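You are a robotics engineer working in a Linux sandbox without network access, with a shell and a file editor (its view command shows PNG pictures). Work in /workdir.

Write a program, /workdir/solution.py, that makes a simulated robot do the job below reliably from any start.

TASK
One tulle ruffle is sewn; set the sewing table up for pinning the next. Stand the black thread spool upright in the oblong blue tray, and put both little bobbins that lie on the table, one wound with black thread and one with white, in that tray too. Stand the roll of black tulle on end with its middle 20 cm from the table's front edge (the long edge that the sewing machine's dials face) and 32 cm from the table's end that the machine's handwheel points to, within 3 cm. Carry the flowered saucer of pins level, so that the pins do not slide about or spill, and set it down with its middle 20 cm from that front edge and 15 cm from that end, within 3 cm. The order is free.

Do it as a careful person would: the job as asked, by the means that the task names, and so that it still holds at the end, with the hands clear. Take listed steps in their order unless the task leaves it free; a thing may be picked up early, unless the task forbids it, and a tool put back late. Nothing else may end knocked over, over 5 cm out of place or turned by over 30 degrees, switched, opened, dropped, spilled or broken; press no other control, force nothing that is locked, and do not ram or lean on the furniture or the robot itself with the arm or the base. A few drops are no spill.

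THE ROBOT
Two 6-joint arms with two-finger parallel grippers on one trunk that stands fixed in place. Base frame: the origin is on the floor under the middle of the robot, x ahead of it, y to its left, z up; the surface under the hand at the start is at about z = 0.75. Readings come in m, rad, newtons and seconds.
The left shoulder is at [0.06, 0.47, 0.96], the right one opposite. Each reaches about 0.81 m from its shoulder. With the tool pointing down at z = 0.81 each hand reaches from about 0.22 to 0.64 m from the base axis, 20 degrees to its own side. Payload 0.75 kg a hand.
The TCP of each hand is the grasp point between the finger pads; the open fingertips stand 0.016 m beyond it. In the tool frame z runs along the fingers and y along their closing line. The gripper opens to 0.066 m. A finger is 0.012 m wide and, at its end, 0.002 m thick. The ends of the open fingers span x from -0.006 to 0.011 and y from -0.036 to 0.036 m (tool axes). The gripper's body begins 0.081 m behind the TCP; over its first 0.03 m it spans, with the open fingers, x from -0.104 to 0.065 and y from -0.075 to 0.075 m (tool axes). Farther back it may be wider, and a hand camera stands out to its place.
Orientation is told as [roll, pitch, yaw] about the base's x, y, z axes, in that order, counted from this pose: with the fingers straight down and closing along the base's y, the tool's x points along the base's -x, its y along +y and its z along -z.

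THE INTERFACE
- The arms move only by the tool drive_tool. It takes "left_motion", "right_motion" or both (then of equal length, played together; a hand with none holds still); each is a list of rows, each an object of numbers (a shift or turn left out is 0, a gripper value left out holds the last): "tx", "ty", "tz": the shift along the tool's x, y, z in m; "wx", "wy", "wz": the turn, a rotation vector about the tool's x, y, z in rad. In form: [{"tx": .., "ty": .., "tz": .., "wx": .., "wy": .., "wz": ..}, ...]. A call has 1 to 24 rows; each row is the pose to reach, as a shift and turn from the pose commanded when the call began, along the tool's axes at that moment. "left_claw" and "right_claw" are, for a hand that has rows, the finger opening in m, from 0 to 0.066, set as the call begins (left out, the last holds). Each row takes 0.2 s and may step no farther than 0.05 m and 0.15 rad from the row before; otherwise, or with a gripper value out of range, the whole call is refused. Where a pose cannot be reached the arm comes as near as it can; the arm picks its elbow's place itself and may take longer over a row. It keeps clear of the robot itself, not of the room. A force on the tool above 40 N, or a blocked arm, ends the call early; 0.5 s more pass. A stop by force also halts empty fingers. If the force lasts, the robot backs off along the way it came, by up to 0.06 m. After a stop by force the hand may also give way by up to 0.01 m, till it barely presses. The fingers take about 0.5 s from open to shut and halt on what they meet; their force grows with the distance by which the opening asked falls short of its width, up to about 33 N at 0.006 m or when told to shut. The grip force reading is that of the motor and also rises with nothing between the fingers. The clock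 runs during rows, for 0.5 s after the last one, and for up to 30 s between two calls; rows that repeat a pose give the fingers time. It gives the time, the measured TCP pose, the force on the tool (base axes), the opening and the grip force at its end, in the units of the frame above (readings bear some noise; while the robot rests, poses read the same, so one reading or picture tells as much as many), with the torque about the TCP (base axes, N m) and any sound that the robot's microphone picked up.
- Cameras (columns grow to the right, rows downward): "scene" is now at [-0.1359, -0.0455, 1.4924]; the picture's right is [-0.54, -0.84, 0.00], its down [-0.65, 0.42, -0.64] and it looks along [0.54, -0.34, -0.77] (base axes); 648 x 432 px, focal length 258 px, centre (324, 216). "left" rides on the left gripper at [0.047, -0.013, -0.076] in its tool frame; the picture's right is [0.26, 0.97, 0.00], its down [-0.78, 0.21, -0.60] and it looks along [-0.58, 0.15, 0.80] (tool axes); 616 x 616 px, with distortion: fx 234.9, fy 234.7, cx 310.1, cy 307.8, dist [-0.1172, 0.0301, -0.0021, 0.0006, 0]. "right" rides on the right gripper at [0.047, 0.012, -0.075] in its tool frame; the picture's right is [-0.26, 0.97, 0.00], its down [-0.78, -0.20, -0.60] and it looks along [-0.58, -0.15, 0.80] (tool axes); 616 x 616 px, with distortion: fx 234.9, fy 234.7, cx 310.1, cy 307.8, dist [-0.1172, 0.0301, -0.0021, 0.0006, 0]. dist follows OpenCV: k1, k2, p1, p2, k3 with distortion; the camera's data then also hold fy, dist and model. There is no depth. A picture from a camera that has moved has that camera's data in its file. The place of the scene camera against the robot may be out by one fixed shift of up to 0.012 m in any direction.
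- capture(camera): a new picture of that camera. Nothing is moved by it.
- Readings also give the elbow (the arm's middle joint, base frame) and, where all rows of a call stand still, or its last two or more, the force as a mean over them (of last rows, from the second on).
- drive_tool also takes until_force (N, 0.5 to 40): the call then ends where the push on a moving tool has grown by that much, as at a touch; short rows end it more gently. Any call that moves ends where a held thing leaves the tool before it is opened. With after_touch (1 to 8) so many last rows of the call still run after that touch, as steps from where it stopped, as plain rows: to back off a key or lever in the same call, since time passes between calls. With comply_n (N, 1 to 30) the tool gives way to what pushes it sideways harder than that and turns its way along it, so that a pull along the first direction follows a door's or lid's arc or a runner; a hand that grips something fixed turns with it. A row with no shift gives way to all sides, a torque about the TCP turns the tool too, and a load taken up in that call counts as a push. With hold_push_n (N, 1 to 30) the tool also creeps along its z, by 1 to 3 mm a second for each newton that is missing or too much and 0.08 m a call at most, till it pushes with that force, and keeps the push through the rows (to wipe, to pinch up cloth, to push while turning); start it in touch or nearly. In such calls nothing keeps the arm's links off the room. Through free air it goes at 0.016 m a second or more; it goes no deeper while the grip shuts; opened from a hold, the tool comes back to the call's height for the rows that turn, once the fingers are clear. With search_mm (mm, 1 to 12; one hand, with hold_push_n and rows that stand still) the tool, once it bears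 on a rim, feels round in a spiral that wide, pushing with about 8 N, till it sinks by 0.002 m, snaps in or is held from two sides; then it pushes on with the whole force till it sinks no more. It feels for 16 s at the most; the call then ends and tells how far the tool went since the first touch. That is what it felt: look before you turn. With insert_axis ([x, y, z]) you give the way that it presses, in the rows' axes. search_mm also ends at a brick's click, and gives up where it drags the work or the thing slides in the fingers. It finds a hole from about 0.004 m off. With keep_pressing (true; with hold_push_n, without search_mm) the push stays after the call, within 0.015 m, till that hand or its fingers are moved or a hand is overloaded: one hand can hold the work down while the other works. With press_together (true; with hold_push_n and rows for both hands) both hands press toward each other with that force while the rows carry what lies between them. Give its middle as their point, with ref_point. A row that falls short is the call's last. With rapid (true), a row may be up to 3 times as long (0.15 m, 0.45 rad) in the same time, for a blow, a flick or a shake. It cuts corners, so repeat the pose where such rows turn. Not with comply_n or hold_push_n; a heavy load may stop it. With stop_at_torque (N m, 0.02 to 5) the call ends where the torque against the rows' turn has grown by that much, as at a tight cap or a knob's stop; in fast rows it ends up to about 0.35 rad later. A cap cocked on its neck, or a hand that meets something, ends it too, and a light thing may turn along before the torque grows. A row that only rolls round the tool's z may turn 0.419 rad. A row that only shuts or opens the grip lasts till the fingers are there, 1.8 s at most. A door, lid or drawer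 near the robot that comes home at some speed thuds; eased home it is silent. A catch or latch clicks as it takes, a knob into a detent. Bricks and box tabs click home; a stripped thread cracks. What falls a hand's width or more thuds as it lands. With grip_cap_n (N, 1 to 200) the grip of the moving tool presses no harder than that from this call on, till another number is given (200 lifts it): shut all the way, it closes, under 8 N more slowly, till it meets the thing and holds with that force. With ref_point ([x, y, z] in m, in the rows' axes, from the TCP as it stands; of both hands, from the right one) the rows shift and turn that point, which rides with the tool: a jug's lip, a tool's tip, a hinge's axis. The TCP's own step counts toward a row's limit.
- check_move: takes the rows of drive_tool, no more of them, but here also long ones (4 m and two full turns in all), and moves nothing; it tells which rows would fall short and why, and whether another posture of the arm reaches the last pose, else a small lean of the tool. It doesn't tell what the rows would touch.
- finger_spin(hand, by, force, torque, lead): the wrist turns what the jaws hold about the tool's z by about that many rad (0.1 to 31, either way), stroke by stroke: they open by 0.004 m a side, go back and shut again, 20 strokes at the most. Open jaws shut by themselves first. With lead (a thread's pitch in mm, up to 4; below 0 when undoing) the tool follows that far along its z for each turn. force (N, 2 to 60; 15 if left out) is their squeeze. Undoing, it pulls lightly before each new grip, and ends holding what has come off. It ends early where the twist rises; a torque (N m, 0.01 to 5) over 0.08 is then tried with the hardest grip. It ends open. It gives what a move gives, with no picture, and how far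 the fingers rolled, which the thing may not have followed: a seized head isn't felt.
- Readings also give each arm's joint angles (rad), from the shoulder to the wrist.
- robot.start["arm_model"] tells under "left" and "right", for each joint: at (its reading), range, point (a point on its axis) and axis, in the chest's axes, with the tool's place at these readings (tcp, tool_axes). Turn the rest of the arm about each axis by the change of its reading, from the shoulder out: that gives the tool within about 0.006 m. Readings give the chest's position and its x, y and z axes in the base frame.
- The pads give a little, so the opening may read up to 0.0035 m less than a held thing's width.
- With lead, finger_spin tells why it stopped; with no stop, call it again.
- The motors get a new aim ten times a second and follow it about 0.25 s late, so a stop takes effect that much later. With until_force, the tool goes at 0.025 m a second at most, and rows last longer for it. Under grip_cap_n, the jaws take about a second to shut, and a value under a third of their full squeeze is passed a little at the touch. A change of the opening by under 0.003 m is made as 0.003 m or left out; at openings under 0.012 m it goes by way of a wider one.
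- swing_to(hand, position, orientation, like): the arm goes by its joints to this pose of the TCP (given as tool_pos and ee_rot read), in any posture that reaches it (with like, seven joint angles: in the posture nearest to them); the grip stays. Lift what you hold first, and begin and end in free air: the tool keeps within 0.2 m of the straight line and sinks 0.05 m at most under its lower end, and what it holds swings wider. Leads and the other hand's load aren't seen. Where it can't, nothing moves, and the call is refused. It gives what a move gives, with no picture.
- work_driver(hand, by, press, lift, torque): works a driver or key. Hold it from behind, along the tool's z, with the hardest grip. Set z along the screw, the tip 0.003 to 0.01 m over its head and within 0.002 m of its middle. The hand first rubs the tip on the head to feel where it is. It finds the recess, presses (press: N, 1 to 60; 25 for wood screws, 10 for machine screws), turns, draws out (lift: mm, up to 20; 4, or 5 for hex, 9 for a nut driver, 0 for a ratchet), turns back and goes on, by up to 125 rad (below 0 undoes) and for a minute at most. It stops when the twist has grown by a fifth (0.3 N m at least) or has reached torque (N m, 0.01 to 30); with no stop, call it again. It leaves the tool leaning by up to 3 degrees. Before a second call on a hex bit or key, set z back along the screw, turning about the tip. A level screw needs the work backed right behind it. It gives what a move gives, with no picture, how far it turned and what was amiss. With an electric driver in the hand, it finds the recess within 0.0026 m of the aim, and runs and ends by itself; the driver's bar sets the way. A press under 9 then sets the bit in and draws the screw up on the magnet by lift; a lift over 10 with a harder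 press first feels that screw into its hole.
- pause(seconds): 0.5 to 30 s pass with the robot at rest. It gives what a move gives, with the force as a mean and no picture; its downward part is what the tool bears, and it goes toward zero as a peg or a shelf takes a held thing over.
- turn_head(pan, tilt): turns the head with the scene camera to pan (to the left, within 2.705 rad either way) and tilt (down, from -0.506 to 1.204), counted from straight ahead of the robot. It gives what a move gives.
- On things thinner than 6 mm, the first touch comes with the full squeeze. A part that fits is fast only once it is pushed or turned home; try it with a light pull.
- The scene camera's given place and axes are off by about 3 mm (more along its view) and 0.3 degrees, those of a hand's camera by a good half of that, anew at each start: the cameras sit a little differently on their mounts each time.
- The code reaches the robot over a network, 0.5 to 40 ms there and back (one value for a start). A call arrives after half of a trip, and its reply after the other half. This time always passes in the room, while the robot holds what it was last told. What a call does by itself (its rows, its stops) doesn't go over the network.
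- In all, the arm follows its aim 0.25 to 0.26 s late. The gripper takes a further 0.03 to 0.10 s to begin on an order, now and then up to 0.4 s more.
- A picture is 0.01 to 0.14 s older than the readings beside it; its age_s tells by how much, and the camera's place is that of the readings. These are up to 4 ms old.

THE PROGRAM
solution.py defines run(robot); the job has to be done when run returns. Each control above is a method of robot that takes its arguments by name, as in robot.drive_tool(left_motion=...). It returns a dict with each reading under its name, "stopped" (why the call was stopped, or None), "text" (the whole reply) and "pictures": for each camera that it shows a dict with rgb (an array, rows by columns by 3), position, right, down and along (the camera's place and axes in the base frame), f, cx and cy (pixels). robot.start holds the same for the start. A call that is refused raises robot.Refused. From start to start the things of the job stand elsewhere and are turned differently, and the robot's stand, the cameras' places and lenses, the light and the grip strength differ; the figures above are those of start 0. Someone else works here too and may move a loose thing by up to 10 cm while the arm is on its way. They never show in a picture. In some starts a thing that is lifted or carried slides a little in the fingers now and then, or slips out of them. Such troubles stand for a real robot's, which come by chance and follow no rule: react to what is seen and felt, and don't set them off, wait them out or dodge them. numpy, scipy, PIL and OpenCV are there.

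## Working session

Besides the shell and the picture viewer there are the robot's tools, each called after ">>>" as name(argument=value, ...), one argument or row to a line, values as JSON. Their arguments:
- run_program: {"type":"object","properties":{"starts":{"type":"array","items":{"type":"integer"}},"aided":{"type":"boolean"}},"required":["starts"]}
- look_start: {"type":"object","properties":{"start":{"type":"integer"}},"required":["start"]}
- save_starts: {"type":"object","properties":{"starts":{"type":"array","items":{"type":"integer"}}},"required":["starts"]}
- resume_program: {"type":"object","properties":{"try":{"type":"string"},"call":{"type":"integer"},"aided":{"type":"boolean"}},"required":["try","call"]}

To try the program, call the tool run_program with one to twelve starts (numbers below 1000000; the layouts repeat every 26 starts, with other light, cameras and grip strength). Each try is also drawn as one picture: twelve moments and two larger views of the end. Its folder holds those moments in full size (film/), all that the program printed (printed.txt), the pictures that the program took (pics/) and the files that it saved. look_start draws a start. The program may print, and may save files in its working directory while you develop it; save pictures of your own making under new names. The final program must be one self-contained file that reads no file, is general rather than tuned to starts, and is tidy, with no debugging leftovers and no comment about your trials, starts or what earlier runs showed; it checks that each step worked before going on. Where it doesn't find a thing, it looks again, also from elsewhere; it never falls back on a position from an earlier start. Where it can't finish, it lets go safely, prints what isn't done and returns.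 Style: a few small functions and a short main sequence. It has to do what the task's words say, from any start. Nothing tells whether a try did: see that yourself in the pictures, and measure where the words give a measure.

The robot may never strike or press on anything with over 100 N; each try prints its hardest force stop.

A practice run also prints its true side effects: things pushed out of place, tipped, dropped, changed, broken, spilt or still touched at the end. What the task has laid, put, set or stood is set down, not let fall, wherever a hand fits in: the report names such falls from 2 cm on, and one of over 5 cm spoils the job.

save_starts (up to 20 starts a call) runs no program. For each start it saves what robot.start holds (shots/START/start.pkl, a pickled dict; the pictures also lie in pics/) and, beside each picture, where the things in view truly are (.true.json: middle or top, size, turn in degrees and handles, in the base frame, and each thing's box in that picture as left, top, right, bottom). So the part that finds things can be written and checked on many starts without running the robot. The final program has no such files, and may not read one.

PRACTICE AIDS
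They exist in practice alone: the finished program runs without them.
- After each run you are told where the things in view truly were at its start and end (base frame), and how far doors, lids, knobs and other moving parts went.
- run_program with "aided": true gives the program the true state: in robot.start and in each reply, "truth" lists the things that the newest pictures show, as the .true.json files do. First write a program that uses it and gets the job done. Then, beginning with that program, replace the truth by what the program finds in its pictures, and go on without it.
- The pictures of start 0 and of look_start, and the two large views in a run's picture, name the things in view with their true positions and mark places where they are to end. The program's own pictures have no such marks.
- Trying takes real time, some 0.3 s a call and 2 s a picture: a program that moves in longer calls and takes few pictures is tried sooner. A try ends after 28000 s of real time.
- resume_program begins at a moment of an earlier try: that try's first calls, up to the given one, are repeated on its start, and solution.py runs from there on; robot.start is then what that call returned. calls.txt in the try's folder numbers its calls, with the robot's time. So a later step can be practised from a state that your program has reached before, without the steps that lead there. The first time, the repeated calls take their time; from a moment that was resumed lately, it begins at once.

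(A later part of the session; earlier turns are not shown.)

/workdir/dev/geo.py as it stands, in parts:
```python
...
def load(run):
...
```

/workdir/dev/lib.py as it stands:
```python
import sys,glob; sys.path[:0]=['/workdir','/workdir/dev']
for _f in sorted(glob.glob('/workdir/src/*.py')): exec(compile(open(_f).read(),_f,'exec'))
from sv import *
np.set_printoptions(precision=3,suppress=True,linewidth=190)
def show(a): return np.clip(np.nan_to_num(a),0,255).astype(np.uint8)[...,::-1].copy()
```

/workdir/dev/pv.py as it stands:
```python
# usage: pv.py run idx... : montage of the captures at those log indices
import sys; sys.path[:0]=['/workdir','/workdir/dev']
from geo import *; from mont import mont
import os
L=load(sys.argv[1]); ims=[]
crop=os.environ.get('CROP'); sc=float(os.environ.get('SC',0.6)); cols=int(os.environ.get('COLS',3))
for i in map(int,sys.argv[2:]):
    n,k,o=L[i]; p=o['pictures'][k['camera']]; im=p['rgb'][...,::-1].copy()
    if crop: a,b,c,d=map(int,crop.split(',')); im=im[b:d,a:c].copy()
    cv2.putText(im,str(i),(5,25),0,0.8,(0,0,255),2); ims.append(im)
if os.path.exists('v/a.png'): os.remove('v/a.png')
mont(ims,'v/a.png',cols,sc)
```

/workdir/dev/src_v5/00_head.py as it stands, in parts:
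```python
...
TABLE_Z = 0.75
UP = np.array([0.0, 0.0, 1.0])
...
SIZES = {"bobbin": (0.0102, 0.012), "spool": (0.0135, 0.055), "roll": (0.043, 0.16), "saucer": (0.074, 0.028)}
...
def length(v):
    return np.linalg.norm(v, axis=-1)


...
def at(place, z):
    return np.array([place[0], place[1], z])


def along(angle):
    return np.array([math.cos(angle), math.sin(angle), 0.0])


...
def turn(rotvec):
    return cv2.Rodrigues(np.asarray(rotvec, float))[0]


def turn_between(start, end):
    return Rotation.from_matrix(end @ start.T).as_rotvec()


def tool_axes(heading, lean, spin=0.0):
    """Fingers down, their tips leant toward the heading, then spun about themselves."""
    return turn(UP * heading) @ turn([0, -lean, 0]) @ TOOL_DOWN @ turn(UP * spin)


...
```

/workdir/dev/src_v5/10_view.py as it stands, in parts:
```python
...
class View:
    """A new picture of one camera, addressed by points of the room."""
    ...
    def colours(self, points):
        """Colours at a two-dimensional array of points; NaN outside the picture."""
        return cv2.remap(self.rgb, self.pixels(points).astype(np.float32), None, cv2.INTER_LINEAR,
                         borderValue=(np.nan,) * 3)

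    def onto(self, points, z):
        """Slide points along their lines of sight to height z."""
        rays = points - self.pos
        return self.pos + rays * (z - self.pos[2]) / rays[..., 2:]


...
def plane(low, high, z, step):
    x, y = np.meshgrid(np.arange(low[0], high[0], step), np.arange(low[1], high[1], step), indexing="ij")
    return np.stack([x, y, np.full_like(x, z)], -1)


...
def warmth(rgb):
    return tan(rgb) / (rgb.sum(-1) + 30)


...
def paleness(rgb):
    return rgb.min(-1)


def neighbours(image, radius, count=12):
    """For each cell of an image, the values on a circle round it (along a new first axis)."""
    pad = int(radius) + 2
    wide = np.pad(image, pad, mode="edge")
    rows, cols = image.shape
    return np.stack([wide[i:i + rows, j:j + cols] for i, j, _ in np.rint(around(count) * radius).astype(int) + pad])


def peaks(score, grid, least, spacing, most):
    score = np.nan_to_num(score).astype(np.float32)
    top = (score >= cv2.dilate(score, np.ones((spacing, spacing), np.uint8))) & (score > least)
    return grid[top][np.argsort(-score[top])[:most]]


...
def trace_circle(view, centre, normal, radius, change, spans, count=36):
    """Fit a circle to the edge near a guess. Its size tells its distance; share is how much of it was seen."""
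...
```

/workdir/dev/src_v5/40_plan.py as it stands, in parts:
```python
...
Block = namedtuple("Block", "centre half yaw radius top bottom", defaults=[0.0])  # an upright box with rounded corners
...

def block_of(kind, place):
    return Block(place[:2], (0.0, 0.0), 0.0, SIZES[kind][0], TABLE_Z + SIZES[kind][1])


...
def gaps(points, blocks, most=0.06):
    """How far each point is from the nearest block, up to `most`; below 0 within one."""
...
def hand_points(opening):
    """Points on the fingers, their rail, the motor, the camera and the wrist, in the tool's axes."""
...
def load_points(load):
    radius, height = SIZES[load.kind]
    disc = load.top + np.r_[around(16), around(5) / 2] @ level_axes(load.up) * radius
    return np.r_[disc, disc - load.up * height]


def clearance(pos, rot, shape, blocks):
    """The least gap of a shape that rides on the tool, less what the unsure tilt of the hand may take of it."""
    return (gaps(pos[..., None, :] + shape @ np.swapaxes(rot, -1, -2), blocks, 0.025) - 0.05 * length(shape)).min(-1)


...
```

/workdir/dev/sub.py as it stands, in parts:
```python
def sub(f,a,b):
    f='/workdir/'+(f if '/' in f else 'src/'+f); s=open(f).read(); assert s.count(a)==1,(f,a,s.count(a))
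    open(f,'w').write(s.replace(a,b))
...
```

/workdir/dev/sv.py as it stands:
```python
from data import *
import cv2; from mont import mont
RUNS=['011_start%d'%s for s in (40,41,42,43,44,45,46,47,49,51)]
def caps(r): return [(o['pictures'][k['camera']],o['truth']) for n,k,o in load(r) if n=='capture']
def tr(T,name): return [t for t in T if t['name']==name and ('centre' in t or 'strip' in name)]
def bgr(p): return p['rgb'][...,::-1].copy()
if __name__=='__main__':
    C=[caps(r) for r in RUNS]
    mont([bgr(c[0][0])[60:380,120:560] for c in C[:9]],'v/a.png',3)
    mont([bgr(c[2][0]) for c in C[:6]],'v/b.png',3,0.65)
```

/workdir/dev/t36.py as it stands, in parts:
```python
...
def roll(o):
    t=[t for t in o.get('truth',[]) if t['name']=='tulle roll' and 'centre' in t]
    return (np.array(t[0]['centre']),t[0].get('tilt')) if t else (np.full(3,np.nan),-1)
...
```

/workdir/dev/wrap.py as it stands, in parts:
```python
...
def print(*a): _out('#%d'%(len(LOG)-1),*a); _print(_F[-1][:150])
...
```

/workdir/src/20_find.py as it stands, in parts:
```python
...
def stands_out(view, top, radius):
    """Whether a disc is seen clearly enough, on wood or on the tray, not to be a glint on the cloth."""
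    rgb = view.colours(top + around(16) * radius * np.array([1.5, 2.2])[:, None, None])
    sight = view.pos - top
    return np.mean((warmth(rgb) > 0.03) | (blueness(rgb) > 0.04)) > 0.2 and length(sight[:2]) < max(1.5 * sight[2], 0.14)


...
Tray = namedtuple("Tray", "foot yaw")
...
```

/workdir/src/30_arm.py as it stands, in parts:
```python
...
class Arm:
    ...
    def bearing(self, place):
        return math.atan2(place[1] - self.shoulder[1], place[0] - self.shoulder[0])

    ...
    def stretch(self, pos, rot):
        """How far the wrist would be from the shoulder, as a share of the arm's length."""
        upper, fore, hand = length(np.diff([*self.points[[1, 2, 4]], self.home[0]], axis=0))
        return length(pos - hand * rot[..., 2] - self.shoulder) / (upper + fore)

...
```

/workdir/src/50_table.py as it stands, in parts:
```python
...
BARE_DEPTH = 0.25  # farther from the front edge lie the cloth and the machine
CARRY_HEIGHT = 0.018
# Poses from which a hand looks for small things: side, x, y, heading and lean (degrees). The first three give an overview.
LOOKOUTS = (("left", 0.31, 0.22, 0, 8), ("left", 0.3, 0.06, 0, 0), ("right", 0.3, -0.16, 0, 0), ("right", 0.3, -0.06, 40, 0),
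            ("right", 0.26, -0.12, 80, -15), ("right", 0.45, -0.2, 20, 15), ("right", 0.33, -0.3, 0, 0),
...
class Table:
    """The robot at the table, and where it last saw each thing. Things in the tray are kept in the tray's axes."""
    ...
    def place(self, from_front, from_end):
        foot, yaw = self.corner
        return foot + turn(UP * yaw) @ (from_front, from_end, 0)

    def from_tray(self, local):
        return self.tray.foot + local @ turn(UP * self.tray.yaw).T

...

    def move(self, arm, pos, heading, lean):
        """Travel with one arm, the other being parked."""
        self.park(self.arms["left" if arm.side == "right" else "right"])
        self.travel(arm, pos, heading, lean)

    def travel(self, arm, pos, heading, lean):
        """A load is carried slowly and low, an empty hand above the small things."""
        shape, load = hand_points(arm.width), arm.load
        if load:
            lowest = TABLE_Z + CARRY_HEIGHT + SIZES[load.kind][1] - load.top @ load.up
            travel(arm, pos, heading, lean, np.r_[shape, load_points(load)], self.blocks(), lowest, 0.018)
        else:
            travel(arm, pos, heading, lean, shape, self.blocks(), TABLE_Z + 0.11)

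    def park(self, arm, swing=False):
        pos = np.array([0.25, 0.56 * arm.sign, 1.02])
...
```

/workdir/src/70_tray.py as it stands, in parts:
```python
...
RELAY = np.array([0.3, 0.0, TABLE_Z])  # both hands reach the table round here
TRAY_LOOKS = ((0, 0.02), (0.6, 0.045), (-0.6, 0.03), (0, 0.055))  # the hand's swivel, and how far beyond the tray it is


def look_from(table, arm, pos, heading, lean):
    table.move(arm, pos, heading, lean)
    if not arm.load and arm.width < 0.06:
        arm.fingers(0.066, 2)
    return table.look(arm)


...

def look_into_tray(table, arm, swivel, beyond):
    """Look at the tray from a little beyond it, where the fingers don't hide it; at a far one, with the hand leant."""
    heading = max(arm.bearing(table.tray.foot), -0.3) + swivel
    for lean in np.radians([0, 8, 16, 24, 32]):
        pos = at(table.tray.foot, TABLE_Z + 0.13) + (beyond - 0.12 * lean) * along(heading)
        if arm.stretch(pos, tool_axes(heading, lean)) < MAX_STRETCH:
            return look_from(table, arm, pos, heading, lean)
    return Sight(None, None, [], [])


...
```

```bash
cd /workdir; cut -c1-230 runs/034_start155/trace.txt | grep -v follow_saucer | grep -v watch_saucer | head -120
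```

```text
#3-4 survey roll [ 490 -320  910]e[0 6 0] saucer [ 675 -359  778]e[4 5 0] tray [341  44 750]
#3-8 find_corner [ 120 -516  750] 0.0 e[0 4 0]
#10 look l tcp[310 219 950] tray None | s[292 243 812]e[-18  -5   8] | in 
#12 look l tcp[300  60 948] tray [322  37 750]e[-18  -3   0] | sY[290 240 812]e[-20  -8   8] s[212  79 819]e[-14  -3  15] | in 
#15 look r tcp[ 297 -165  949] tray None | b[ 228 -150  771]e[-2  3  9] | in 
#19 look l tcp[339  31 879] tray [329  40 750]e[-11   0   0] |  | in 
#20-19 plan_transfer bobbin right h14 l-16 c0.9 tot9.1 end[329  14 766]
#20-19 plan_transfer bobbin right h14 l-16 c0.9 tot2.4 end[260 -40 762]
#20-19 plan_transfer bobbin right h113 l16 c1.6 tot5.0 end[319  11 766]
#25 look r tcp[ 254 -142  834] tray None | b[ 230 -152  766]e[0 1 4] b[210  -5 768]e[7 0 6] | in 
#27 look r tcp[ 244 -149  791] tray None | b[ 290 -132  760]e[ 2 -3 -2] | in 
#30 look r tcp[ 284 -139  862] tray None | b[209  -3 764]e[6 2 2] b[ 288 -129  764]e[0 0 2] | in 
#30 Setback: the bobbin is not where it was
#34 look l tcp[347  34 879] tray [329  39 750]e[-11  -1   0] | b[ 281 -129  780]e[-7  0 18] | in 
#35-34 plan_transfer bobbin right h93 l8 c0.3 tot3.3 end[319  11 766]
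#41 look r tcp[ 282 -135  836] tray None | b[ 289 -130  761]e[ 1 -1 -1] | in 
#43 look r tcp[ 288 -130  791] tray None | b[ 290 -130  761]e[ 2 -1 -1] | in 
#45 look r tcp[ 289 -126  770] tray None | b[ 290 -130  761]e[ 2 -1 -1] | in 
#35-46 pick_up w0.0189 top[7 0 7] tcp[ 291 -124  770] sag2
#48-47 put_stance h74 c3.1 pos[320  17 774]
#51 look r tcp[320  17 798] tray [343  38 750]e[ 3 -2  0] |  | in 
#52-51 measure_load w0.0189 top[ 6 -2  8] e[ 2 -1 -1]
#53-57 lower off[ 1  0 -1]
#59-58 measure_load w0.0189 top[ 6 -2  8] e[ 3 -1 -1]
#66 look l tcp[362  33 879] tray [327  38 750]e[-13  -2   0] |  | in b[  2 -28  28]
#67-66 plan_transfer bobbin left h-0 l-16 c1.9 tot7.2 end[337  63 766]
#67-66 plan_transfer bobbin right h0 l-16 c1.6 tot3.0 end[260 -40 762]
#67-66 plan_transfer bobbin left h39 l-8 c1.9 tot5.6 end[338  66 766]
#70 look l tcp[235  -4 834] tray [333  45 750]e[-7  5  0] | sK[221  81 815]e[-5 -1 11] | in b[ -2 -33  21]
#73 look l tcp[265  -3 864] tray [331  39 750]e[-9 -1  0] | b[196  -9 781]e[-7 -4 19] sK[220  79 818]e[-6 -3 14] | in b[ -1 -30  23]
#73 Setback: the bobbin is not where it was
#75 look l tcp[350  33 880] tray [329  39 750]e[-11  -1   0] |  | in b[  0 -28  27]
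#76-75 plan_transfer bobbin left h-2 l-24 c16.0 tot22.6 end[341  63 766]
#76-75 plan_transfer bobbin right h2 l-24 c14.9 tot17.5 end[260 -40 762]
#76-75 plan_transfer bobbin left h39 l-8 c1.9 tot5.8 end[339  67 766]
#79 look l tcp[233 -10 832] tray [335  43 750]e[-5  3  0] | sK[223  80 816]e[-3 -2 12] | in b[ -3 -33  21]
#82 look l tcp[264 -11 864] tray [333  38 750]e[-7 -2  0] | b[197  -9 782]e[-6 -4 20] sK[222  78 819]e[-4 -4 15] | in b[ -1 -30  24]
#82 Setback: the bobbin is not where it was
#84 look l tcp[352  32 879] tray [329  39 750]e[-11  -1   0] |  | in b[  0 -29  27]
#85-84 plan_transfer bobbin left h-182 l16 c15.6 tot19.4 end[339  67 766]
#85-84 plan_transfer bobbin right h1 l-16 c13.9 tot15.4 end[260 -40 762]
#85-84 plan_transfer bobbin left h39 l-8 c1.9 tot5.8 end[339  67 766]
#89 look l tcp[214 -10 836] tray None | b[201  -4 776]e[-2  1 14] sK[224  84 813]e[-2  2  9] | in 
#91 look l tcp[205  -5 794] tray None | b[204  -3 761]e[ 1  2 -1] | in 
#93 look l tcp[207  -3 791] tray None | b[204  -3 762]e[1 2 0] | in 
#95 look l tcp[204  -3 772] tray None | b[205  -2 761]e[ 2  3 -1] | in 
#85-96 pick_up w0.0191 top[5 0 7] tcp[202  -3 770] sag11
#98-97 put_stance h-106 c4.0 pos[338  64 774]
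#102 look l tcp[339  64 800] tray [342  43 750]e[2 3 0] |  | in b[ -1 -28  16]
#103-102 measure_load w0.0191 top[5 0 7] e[ 3  5 -2]T4
#104-109 lower off[ 1 -2 -3]
#111-110 measure_load w0.0187 top[5 0 7] e[ 4  6 -3]T1
#116 look l tcp[359  36 880] tray [325  37 750]e[-15  -3   0] |  | in b[ 1 27 12] b[  2 -27  16]
#117-116 plan_transfer spool left h-7 l-8 c0.3 tot5.0 end[314  41 809]
#119 look l tcp[241  81 878] tray [321  38 750]e[-19  -2   0] | sK[217  81 806]e[-9 -1  1] | in b[ 5 31  6]
#121 look l tcp[229  79 833] tray [319  40 750]e[-21   0   0] | sK[220  83 802]e[-6  1 -2] | in b[ 9 34  5]
#123 look l tcp[226  81 790] tray [326  41 750]e[-14   1   0] | sK[225  84 804]e[-1  2  0] | in b[ 1 35  7]
#125 look l tcp[229  84 789] tray [328  42 750]e[-12   2   0] | sK[225  84 805]e[-1  2  0] | in b[-1 34  9]
#117-126 pick_up w0.0260 top[  6   0 -16] tcp[229  86 788] sag8
#128-127 put_stance h26 c2.5 pos[325  50 792]
#131 look l tcp[325  50 816] tray [336  40 750]e[-4  0  0] |  | in b[  1 -29  18]
#132-131 measure_load w0.0260 top[  7   0 -16] e[-1  1  0]T2
#133-136 lower off[ 1 -2  0]
#138-137 measure_load w0.0258 top[  7  -1 -16] e[0 2 1]
#143 look l tcp[354  32 882] tray [326  38 750]e[-14  -2   0] |  | in b[  1 -28  19] s[-7  3 60]
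#145 look l tcp[370  52 879] tray [329  36 750]e[-11  -4   0] | sY[298 242 802]e[-12  -6  -2] | in b[-1 26 17] b[  0 -28  20] s[-9  3 61]
#146-149 survey roll [ 490 -320  910]e[0 6 0] saucer [ 676 -358  778]e[5 6 0] tray [329  36 750]
#150-149 plan_transfer roll right h19 l0 c0.0 tot0.0 end[ 320 -196  910]
#153-152 find_roll [ 492 -324  909]e[ 2  2 -1] 0.97
#155-154 find_roll [ 492 -326  910]e[2 0 0] 0.78
#150-156 pick_up w0.0258 top[  3  30 -13] tcp[ 505 -353  897] sag1
#158-157 put_stance h34 c0.0 pos[ 341 -225  897]
#160-159 follow_core [ 326 -201  930]e[ 3 -1  0]T1 0.64
#160-159 measure_load w0.0256 top[  0  27 -13] e[ 3 -1  0]T1
#160-163 lower off[ 1 -1  0]
#166-165 follow_core [ 319 -201  910]e[3 0 0] 0.61
#168-167 follow_core [ 319 -201  909]e[ 3  0 -1] 0.69
#169-170 survey roll [ 318 -196  910]e[2 5 0] saucer [ 675 -358  778]e[4 6 0] tray [329  36 750]
#171-171 survey roll [ 318 -196  910]e[2 5 0] saucer [ 675 -359  778]e[4 5 0] tray [329  36 750]
#172-171 saucer_headings [45. 75.]
#176-175 find_saucer [ 676 -372  783]e[ 5 -8  5] n[-0.  -2.4] 0.94
#180-179 saucer_headings [45. 75.]
#215-215 survey roll [ 318 -196  910]e[2 5 0] saucer [ 317 -362  778]e[3 3 0] tray [329  36 750]
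#218 look l tcp[348  31 878] tray [326  39 750]e[-14  -1   0] |  | in b[  1 -28  18] s[-7  3 59]
#220 look l tcp[370  50 879] tray [329  36 750]e[-11  -4   0] | sY[298 243 801]e[-12  -5  -3] | in b[  0 -28  20] s[-9  3 61]
#222 look l tcp[347  14 881] tray [326  40 750]e[-14   0   0] |  | in b[  1 -28  17] s[-8  3 58]
#224 look l tcp[363  28 880] tray [327  40 750]e[-13   0   0] |  | in b[  1 -28  18] s[-8  3 58]
#230 look r tcp[322  28 879] tray [338  37 750]e[-2 -3  0] |  | in b[  1 -28  15] s[-9  0 58]
#232 look r tcp[337  47 880] tray [338  39 750]e[-2 -1  0] |  | in b[  0 -29  15] s[-10   0  58]
#234 look r tcp[334  38 879] tray [336  37 750]e[-4 -3  0] |  | in b[  3 -28  13] s[-8  0 57]
#236 look r tcp[347  55 880] tray [337  38 750]e[-3 -2  0] |  | in b[  2 -28  15] s[-9  0 58]
#238 look r tcp[301 -59 949] tray [339  38 750]e[-1 -2  0] |  | in b[  1 -29  13] s[-4 19 25]
#240 look r tcp[ 260 -119  950] tray None |  | in 
#242 look r tcp[ 449 -202  950] tray None |  | in 
#244 look r tcp[ 331 -299  951] tray None |  | in 
#247 look l tcp[301 121 949] tray [319  39 750]e[-21  -1   0] | sY[290 245 802]e[-20  -3  -2] | in b[ 0 26 15] s[-8  4 60]
#249 look l tcp[341 180 951] tray None |  | in 
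#251 look l tcp[339 180 951] tray None | sY[293 239 806]e[-17  -9   1] | in 
#253 look l tcp[421 240 949] tray None | sY[306 233 815]e[ -4 -15  11] | in 
#255 look l tcp[340 329 951] tray None | sY[300 236 811]e[-10 -12   7] | in 
#257 look l tcp[309 222 950] tray None | sY[292 243 803]e[-18  -5  -1] | in 
#259 look l tcp[299  61 948] tray [319  37 750]e[-21  -3   0] | sY[290 241 802]e[-20  -7  -3] | in b[ 2 26  9] b[  2 -28  16] s[-7  3 58]
#262 look r tcp[ 300 -161  950] tray None |  | in 
#262 Setback: no bobbin was found that a hand gets at
#266 look l tcp[338  32 880] tray [326  38 750]e[-14  -2   0] |  | in b[  1 -27  19] s[-8  3 59]
#268 look l tcp[368  49 880] tray [328  36 750]e[-12  -4   0] | sY[298 242 801]e[-12  -6  -3] | in b[  1 -28  20] s[-8  3 61]
#270 look l tcp[347  14 881] tray [326  40 750]e[-14   0   0] |  | in b[  1 -28  18] s[-7  3 58]
#272 look l tcp[363  29 879] tray [327  39 750]e[-13  -1   0] |  | in b[  1 -27  17] s[-8  3 58]
#277 look r tcp[321  27 879] tray [338  36 750]e[-2 -4  0] |  | in b[  1 -28  14] s[-9  1 57]
#279 look r tcp[338  47 880] tray [337  38 750]e[-3 -2  0] |  | in b[  1 -28  16] s[-9  0 58]
#281 look r tcp[333  38 880] tray [336  37 750]e[-4 -3  0] |  | in b[  4 -28  14] s[-8  0 57]
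#283 look r tcp[347  54 879] tray [336  38 750]e[-4 -2  0] |  | in b[  3 -27  15] s[-9  1 58]
#285 look r tcp[301 -57 950] tray [339  38 750]e[-1 -2  0] |  | in b[  1 -29  12]
#287 look r tcp[ 260 -120  950] tray None |  | in 
#289 look r tcp[ 449 -201  951] tray None |  | in 
#291 look r tcp[ 332 -299  950] tray None |  | in 
#294 look l tcp[302 121 949] tray [318  38 750]e[-22  -2   0] | sY[290 244 803]e[-20  -4  -2] | in b[ 1 26 12] s[-7  4 59]
#296 look l tcp[341 179 951] tray None |  | in 
#298 look l tcp[340 180 949] tray None | sY[293 239 806]e[-17  -9   2] | in 
#300 look l tcp[420 240 950] tray None | sY[305 233 815]e[ -5 -15  10] | in 
```

```bash
cd /workdir; CROP=130,100,490,460 SC=1.0 COLS=4 python3 dev/pv.py 034_start155 145 218 220 222 224 230 232 234
```

```text
(no output)
```

View /workdir/v/a.png

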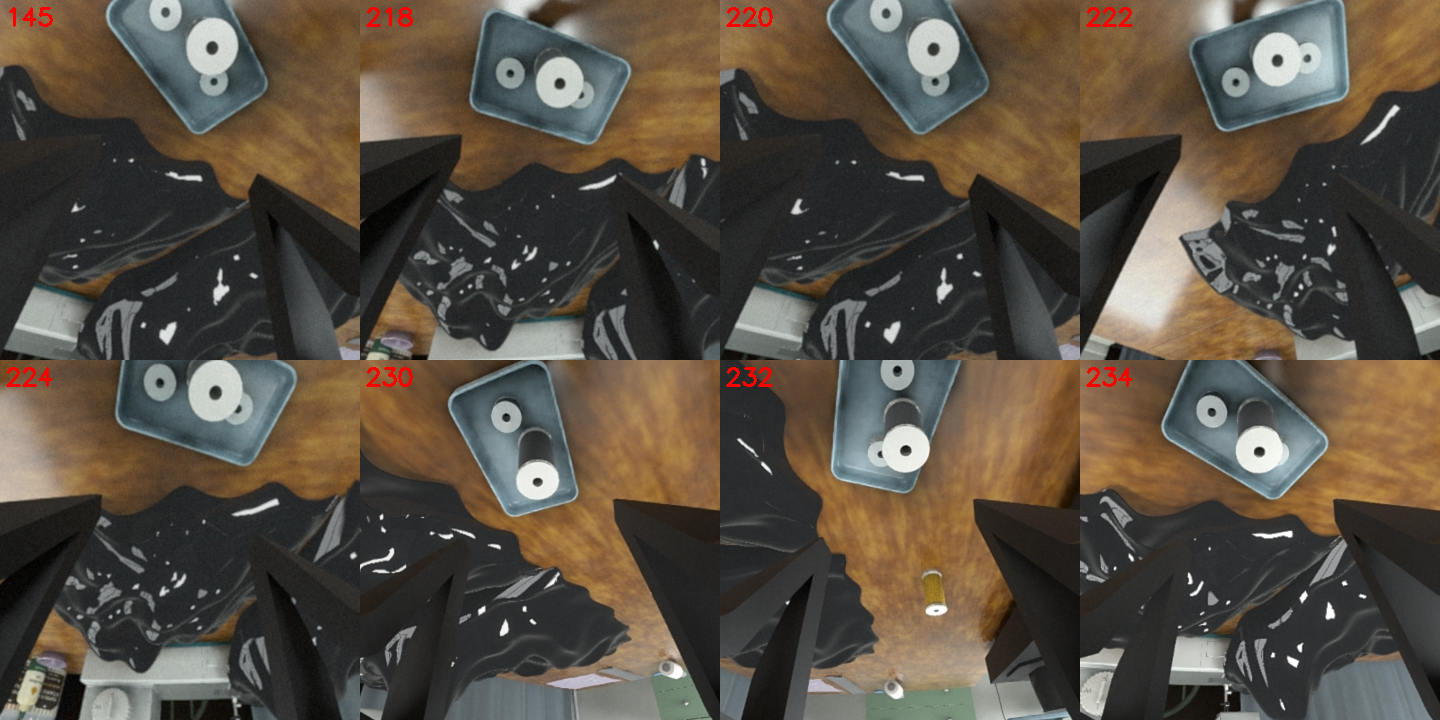

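```bash
cd /workdir; SC=0.75 COLS=4 python3 dev/pv.py 034_start155 70 73 79 89; cat > dev/t42.py <<'EOF'
from lib import *
from geo import load
L=load('034_start155')
for i in (70,79,73,89):
    v=View(L[i][2]['pictures']['left'])
    low,high=np.array([0.15,-0.1]),np.array([0.3,0.1]); z=0.762; radius=0.0102
    grid = plane(low, high, z, radius / 8)
    rgb = cv2.GaussianBlur(v.colours(grid), (0, 0), 0.8)
    ring = np.sort(neighbours(paleness(rgb), 5), 0)
    white = (np.abs(neighbours(warmth(rgb), 5).mean(0)) < 0.1) & (ring[6] > 45)
    print(i,v.pos)
    for spot in peaks((ring[0] - paleness(rgb)) / (ring[6] + 10) * white, grid, 0.15, 7, 10):
        c=trace_circle(v, spot, UP, radius, change_from_face, [(0.55, 2.0), (0.6, 1.4)])
        print('  ',spot,c.centre,round(c.share,2),'tol',0.01+0.12*length(c.centre-v.pos), length(v.onto(spot, c.centre[2]) - c.centre)/radius, stands_out(v,c.centre,radius))
EOF
cd dev; python3 t42.py
```

```text
70 [ 0.21  -0.015  0.92 ]
   [ 0.195 -0.024  0.762] [ 0.201 -0.024  0.802] 0.44 tol 0.024257332409291163 0.3453513127549364 True
79 [ 0.22  -0.022  0.921]
   [ 0.196 -0.006  0.762] [ 0.199 -0.008  0.779] 0.72 tol 0.027333895516930745 0.0769688222872034 True
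73 [ 0.241 -0.015  0.951]
   [ 0.19  -0.008  0.762] [ 0.196 -0.009  0.781] 0.94 tol 0.03104656075536847 0.0922854171617756 True
   [0.284 0.021 0.762] [0.283 0.022 0.756] 0.39 tol 0.03433570105713507 0.2542624556133156 True
89 [0.281 0.    0.896]
   [ 0.192 -0.004  0.762] [ 0.201 -0.004  0.776] 0.89 tol 0.027322639368214496 0.007588208048308306 True
```

View /workdir/v/a.png

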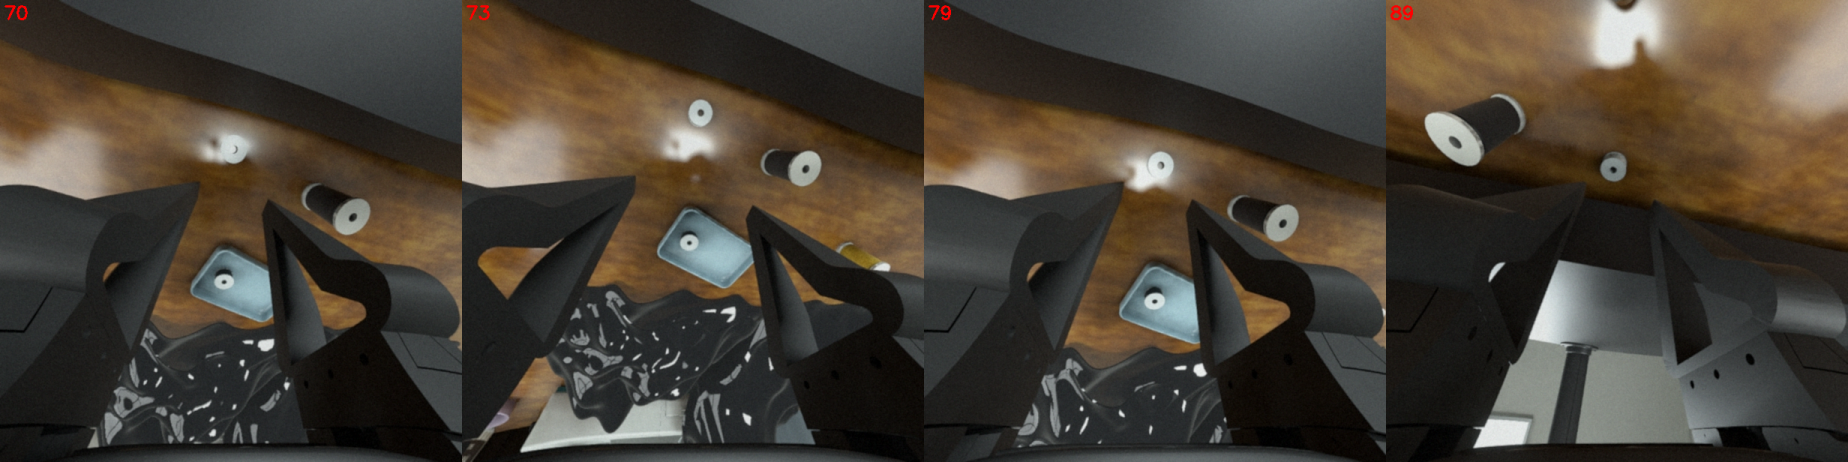

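```bash
cd /workdir; cp -r src dev/src_v6; python3 - <<'EOF'
import sys; sys.path[:0]=['/workdir/dev']
from sub import *
sub('50_table.py','''CARRY_HEIGHT = 0.018
''','''CARRY_HEIGHT = 0.018
ROLL_BERTH = 0.035  # a touch tips the roll, so a passing hand gives it this much more room
''')
sub('50_table.py','''        shape, load = hand_points(arm.width), arm.load
        if load:
            lowest = TABLE_Z + CARRY_HEIGHT + SIZES[load.kind][1] - load.top @ load.up
            travel(arm, pos, heading, lean, np.r_[shape, load_points(load)], self.blocks(), lowest, 0.018)
        else:
            travel(arm, pos, heading, lean, shape, self.blocks(), TABLE_Z + 0.11)
''','''        shape, load = hand_points(arm.width), arm.load
        blocks = self.blocks() + ([] if self.roll is None else [block_of("roll", self.roll, ROLL_BERTH)])
        if load:
            lowest = TABLE_Z + CARRY_HEIGHT + SIZES[load.kind][1] - load.top @ load.up
            travel(arm, pos, heading, lean, np.r_[shape, load_points(load)], blocks, lowest, 0.018)
        else:
            travel(arm, pos, heading, lean, shape, blocks, TABLE_Z + 0.11)
''')
sub('40_plan.py','''def block_of(kind, place):
    return Block(place[:2], (0.0, 0.0), 0.0, SIZES[kind][0], TABLE_Z + SIZES[kind][1])
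''','''def block_of(kind, place, margin=0.0):
    return Block(place[:2], (0.0, 0.0), 0.0, SIZES[kind][0] + margin, TABLE_Z + SIZES[kind][1] + margin)
''')
sub('70_tray.py','''TRAY_LOOKS = ((0, 0.02), (0.6, 0.045), (-0.6, 0.03), (0, 0.055))  # the hand's swivel, and how far beyond the tray it is
''','''# Looks into the tray: the hand's swivel, the spot along the tray that it looks at, and how far beyond that it stands.
TRAY_LOOKS = ((0, 0, 0.02), (0.5, 0.035, 0.04), (-0.5, -0.035, 0.04), (0, 0, 0.055))
''')
sub('70_tray.py','''def look_into_tray(table, arm, swivel, beyond):''','''def look_into_tray(table, arm, swivel, spot, beyond):''')
sub('70_tray.py','''        pos = at(table.tray.foot, TABLE_Z + 0.13) + (beyond - 0.12 * lean) * along(heading)
''','''        pos = table.from_tray(np.array([0, spot, 0.13])) + (beyond - 0.12 * lean) * along(heading)
''')
EOF
cat > dev/t43.py <<'EOF'
# offline: ways chosen by travel for right/left arm to the tray looks with the roll at its goal
from lib import *
from geo import load
L=load('034_start158')
class R: start=L[0][2]
t=Table(R)
import itertools
worst=[]
for front in (0.12,0.17,0.22):
  for ry in (-0.25,-0.2,-0.15):
    for tx,ty in ((0.32,0.0),(0.3,-0.05),(0.42,0.02),(0.36,0.12)):
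      for arm in t.arms.values():
        t.roll=np.array([front+0.2,ry,0.91]); t.tray=Tray(np.array([tx,ty,0.75]),1.5)
        park=np.array([0.25,0.56*arm.sign,1.02])
        for look in TRAY_LOOKS[:3]:
            arm.pos=park; arm.rot=tool_axes(arm.bearing(park),0); arm.width=0.066
            log=[]
            def glide(pos,rot=None,step=0,arm=arm):
                rot=arm.rot if rot is None else rot
                for s in np.linspace(0,1,15):
                    p=arm.pos+(pos-arm.pos)*s; r=turn(turn_between(arm.rot,rot)*s)@arm.rot
                    log.append((gaps(p+hand_points(0.066)@r.T,[block_of('roll',t.roll)],0.1).min(),p[2],arm.stretch(p,r)))
                arm.pos,arm.rot=pos,rot
            arm.glide=glide
            t.look=lambda arm:None
            t.move=lambda arm,*a:t.travel(arm,*a)
            try:
                look_into_tray(t,arm,*look); n=len(log)
                if n: t.park(arm)
            except Setback as e: print('setback',e)
            if log:
                a=np.array(log); worst.append((round(a[:,0].min(),3),round(a[n-1,0],3),round(a[:,1].max(),3),round(a[:,2].max(),3),front,ry,tx,ty,arm.side,look))
worst.sort()
for w in worst[:25]: print(w)
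print(len(worst))
EOF
cd dev; python3 t43.py
```

```text
(np.float64(0.014), np.float64(0.014), np.float64(1.02), np.float64(0.97), 0.12, -0.15, 0.3, -0.05, 'left', (-0.5, -0.035, 0.04))
(np.float64(0.019), np.float64(0.019), np.float64(1.02), np.float64(0.963), 0.17, -0.15, 0.3, -0.05, 'right', (-0.5, -0.035, 0.04))
(np.float64(0.028), np.float64(0.028), np.float64(1.02), np.float64(0.948), 0.12, -0.15, 0.3, -0.05, 'left', (0, 0, 0.02))
(np.float64(0.032), np.float64(0.032), np.float64(1.02), np.float64(0.914), 0.12, -0.15, 0.3, -0.05, 'right', (0, 0, 0.02))
(np.float64(0.032), np.float64(0.032), np.float64(1.02), np.float64(0.914), 0.17, -0.15, 0.3, -0.05, 'right', (0, 0, 0.02))
(np.float64(0.033), np.float64(0.033), np.float64(1.02), np.float64(0.911), 0.17, -0.15, 0.42, 0.02, 'right', (0.5, 0.035, 0.04))
(np.float64(0.033), np.float64(0.033), np.float64(1.02), np.float64(0.911), 0.22, -0.15, 0.42, 0.02, 'right', (0.5, 0.035, 0.04))
(np.float64(0.033), np.float64(0.033), np.float64(1.02), np.float64(0.963), 0.22, -0.15, 0.3, -0.05, 'right', (-0.5, -0.035, 0.04))
(np.float64(0.04), np.float64(0.04), np.float64(1.02), np.float64(0.911), 0.12, -0.15, 0.42, 0.02, 'right', (0.5, 0.035, 0.04))
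(np.float64(0.04), np.float64(0.04), np.float64(1.02), np.float64(0.917), 0.17, -0.15, 0.3, -0.05, 'left', (-0.5, -0.035, 0.04))
(np.float64(0.04), np.float64(0.04), np.float64(1.02), np.float64(0.963), 0.12, -0.15, 0.3, -0.05, 'right', (-0.5, -0.035, 0.04))
(np.float64(0.041), np.float64(0.041), np.float64(1.02), np.float64(0.917), 0.17, -0.15, 0.32, 0.0, 'right', (-0.5, -0.035, 0.04))
(np.float64(0.042), np.float64(0.042), np.float64(1.02), np.float64(0.968), 0.22, -0.15, 0.42, 0.02, 'right', (-0.5, -0.035, 0.04))
(np.float64(0.043), np.float64(0.043), np.float64(1.02), np.float64(0.963), 0.17, -0.15, 0.42, 0.02, 'right', (0, 0, 0.02))
(np.float64(0.046), np.float64(0.046), np.float64(1.02), np.float64(0.917), 0.12, -0.15, 0.32, 0.0, 'right', (-0.5, -0.035, 0.04))
(np.float64(0.047), np.float64(0.047), np.float64(1.02), np.float64(0.918), 0.12, -0.15, 0.3, -0.05, 'left', (0.5, 0.035, 0.04))
(np.float64(0.049), np.float64(0.049), np.float64(1.02), np.float64(0.926), 0.12, -0.15, 0.32, 0.0, 'right', (0, 0, 0.02))
(np.float64(0.049), np.float64(0.049), np.float64(1.02), np.float64(0.963), 0.22, -0.15, 0.42, 0.02, 'right', (0, 0, 0.02))
(np.float64(0.053), np.float64(0.053), np.float64(1.02), np.float64(0.89), 0.12, -0.15, 0.32, 0.0, 'left', (0, 0, 0.02))
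(np.float64(0.055), np.float64(0.055), np.float64(1.02), np.float64(0.968), 0.17, -0.15, 0.42, 0.02, 'right', (-0.5, -0.035, 0.04))
(np.float64(0.056), np.float64(0.056), np.float64(1.02), np.float64(0.926), 0.17, -0.15, 0.32, 0.0, 'right', (0, 0, 0.02))
(np.float64(0.056), np.float64(0.1), np.float64(1.02), np.float64(0.853), 0.17, -0.25, 0.36, 0.12, 'right', (0, 0, 0.02))
(np.float64(0.057), np.float64(0.1), np.float64(1.02), np.float64(0.891), 0.12, -0.25, 0.36, 0.12, 'right', (0.5, 0.035, 0.04))
(np.float64(0.059), np.float64(0.059), np.float64(1.02), np.float64(0.917), 0.22, -0.15, 0.32, 0.0, 'right', (-0.5, -0.035, 0.04))
(np.float64(0.059), np.float64(0.091), np.float64(1.02), np.float64(0.935), 0.22, -0.2, 0.42, 0.02, 'right', (0, 0, 0.02))
207
```

```bash
cd /workdir; python3 - <<'EOF'
import json,glob,numpy as np
for s in range(26):
    T={}
    for f in glob.glob(f'shots/{s}/pics/*.true.json')+glob.glob(f'shots/{s}/*.true.json'):
        d=json.load(open(f)); d=d if isinstance(d,list) else d.get('things',d)
        for t in d:
            T.setdefault(t['name'],[]).append(t)
    st=T.get('sewing table front strip')
    def c(n): return [tuple(np.round(np.array(t['centre'][:2])*1e3).astype(int).tolist()) for t in T.get(n,[]) if 'centre' in t]
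    goal=np.array(st[0]['top'][:2])+[-0.14+0.2,-0.818+0.32] if st else None
    tr=c('bobbin tray'); ro=c('tulle roll')
    print(s,'goal',None if goal is None else np.round(goal*1e3),'tray',set(tr),'roll',set(ro),'d',None if goal is None or not tr else round(np.linalg.norm(goal*1e3-tr[0])), 'bob',set(c('wound bobbin')))
EOF
```

```text
0 goal [ 420. -250.] tray {(439, -20)} roll {(615, -394)} d 231 bob {(418, -250), (253, -46)}
1 goal [ 420. -150.] tray {(286, 46)} roll {(585, -299)} d 237 bob {(425, 40), (406, 116)}
2 goal [ 320. -200.] tray {(327, 0)} roll {(562, -309)} d 200 bob {(330, -108), (245, -20)}
3 goal [ 370. -100.] tray {(286, 224)} roll {(531, -204)} d 335 bob {(372, -44), (260, 23)}
4 goal [ 370. -200.] tray {(284, 45)} roll {(609, -298)} d 260 bob {(369, 30), (419, -204)}
5 goal [ 370. -100.] tray {(322, 211)} roll {(540, -240)} d 315 bob {(277, 14), (260, 57)}
6 goal [ 420. -250.] tray {(432, -1)} roll {(571, -396)} d 249 bob {(414, -216), (247, -93)}
7 goal [ 370. -150.] tray {(370, 68)} roll {(531, -308)} d 218 bob {(406, 129), (227, -28)}
8 goal [ 370. -150.] tray {(371, 33)} roll {(535, -300)} d 183 bob {(262, 94), (444, -85)}
9 goal [ 320. -150.] tray {(256, 70)} roll {(482, -276)} d 229 bob {(326, 1), (226, -80)}
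10 goal [ 370. -150.] tray {(254, 97)} roll {(544, -270)} d 273 bob {(259, -69), (385, -115)}
11 goal [ 370. -100.] tray {(384, 165)} roll {(526, -225)} d 265 bob {(337, -61), (252, 99)}
12 goal [ 370. -150.] tray {(267, 86)} roll {(529, -253)} d 257 bob {(373, 6), (433, -44)}
13 goal [ 370. -100.] tray {(359, 75)} roll {(531, -212)} d 175 bob {(379, -91), (243, 40)}
14 goal [ 370. -150.] tray {(273, 50)} roll {(534, -247)} d 222 bob {(441, -7), (394, -52)}
15 goal [ 370. -150.] tray {(270, 76)} roll {(531, -277)} d 247 bob {(308, -147), (385, -128)}
16 goal [ 320. -150.] tray {(339, 84)} roll {(530, -294)} d 235 bob {(226, 80), (304, -6)}
17 goal [ 320. -100.] tray {(282, 160)} roll {(528, -244)} d 263 bob {(310, -22), (369, -80)}
18 goal [ 320. -150.] tray {(317, 129)} roll {(476, -264)} d 279 bob {(231, -20), (237, 92)}
19 goal [ 320. -200.] tray {(328, 26)} roll {(570, -304)} d 226 bob {(258, -178), (380, -81)}
20 goal [ 370. -100.] tray {(268, 146)} roll {(539, -223)} d 266 bob {(370, -21), (327, -21)}
21 goal [ 320. -150.] tray {(278, 58)} roll {(561, -295)} d 212 bob {(270, -79), (291, -13)}
22 goal [ 370. -100.] tray {(360, 140)} roll {(561, -244)} d 240 bob {(252, 105), (434, -42)}
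23 goal [ 370. -200.] tray {(360, 36)} roll {(526, -355)} d 236 bob {(353, -195), (375, -38)}
24 goal [ 370. -200.] tray {(289, 27)} roll {(553, -303)} d 241 bob {(268, -144), (355, -145)}
25 goal [ 320. -200.] tray {(340, 40)} roll {(490, -326)} d 241 bob {(230, -153)}
```

```bash
cd /workdir; python3 - <<'EOF'
import sys; sys.path[:0]=['/workdir/dev']
from sub import *
sub('50_table.py','''        shape, load = hand_points(arm.width), arm.load
        blocks = self.blocks() + ([] if self.roll is None else [block_of("roll", self.roll, ROLL_BERTH)])
''','''        shape, load, blocks = hand_points(arm.width), arm.load, self.blocks() + self.berth()
''')
sub('50_table.py','''    def move(self, arm, pos, heading, lean):
''','''    def berth(self):
        return [] if self.roll is None else [block_of("roll", self.roll, ROLL_BERTH)]

    def move(self, arm, pos, heading, lean):
''')
sub('70_tray.py','''def look_from(table, arm, pos, heading, lean):
''','''def look_from(table, arm, pos, heading, lean):
    """Look with a hand from a pose, or from higher up if that is too near the roll."""
    while clearance(pos, tool_axes(heading, lean), hand_points(0.066), table.berth()) < 0:
        pos = pos + 0.01 * UP
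''')
EOF
cd dev; python3 t43.py | head -8; cd ..; ./build.sh dev
```

```text
(np.float64(0.04), np.float64(0.04), np.float64(1.02), np.float64(0.917), 0.17, -0.15, 0.3, -0.05, 'left', (-0.5, -0.035, 0.04))
(np.float64(0.047), np.float64(0.047), np.float64(1.02), np.float64(0.918), 0.12, -0.15, 0.3, -0.05, 'left', (0.5, 0.035, 0.04))
(np.float64(0.047), np.float64(0.047), np.float64(1.02), np.float64(0.963), 0.12, -0.15, 0.3, -0.05, 'right', (-0.5, -0.035, 0.04))
(np.float64(0.047), np.float64(0.047), np.float64(1.02), np.float64(0.963), 0.22, -0.15, 0.3, -0.05, 'right', (-0.5, -0.035, 0.04))
(np.float64(0.048), np.float64(0.048), np.float64(1.02), np.float64(0.914), 0.12, -0.15, 0.3, -0.05, 'right', (0, 0, 0.02))
(np.float64(0.048), np.float64(0.048), np.float64(1.02), np.float64(0.914), 0.17, -0.15, 0.3, -0.05, 'right', (0, 0, 0.02))
(np.float64(0.05), np.float64(0.05), np.float64(1.02), np.float64(0.968), 0.22, -0.15, 0.42, 0.02, 'right', (-0.5, -0.035, 0.04))
(np.float64(0.05), np.float64(0.05), np.float64(1.02), np.float64(0.97), 0.12, -0.15, 0.3, -0.05, 'left', (-0.5, -0.035, 0.04))
```

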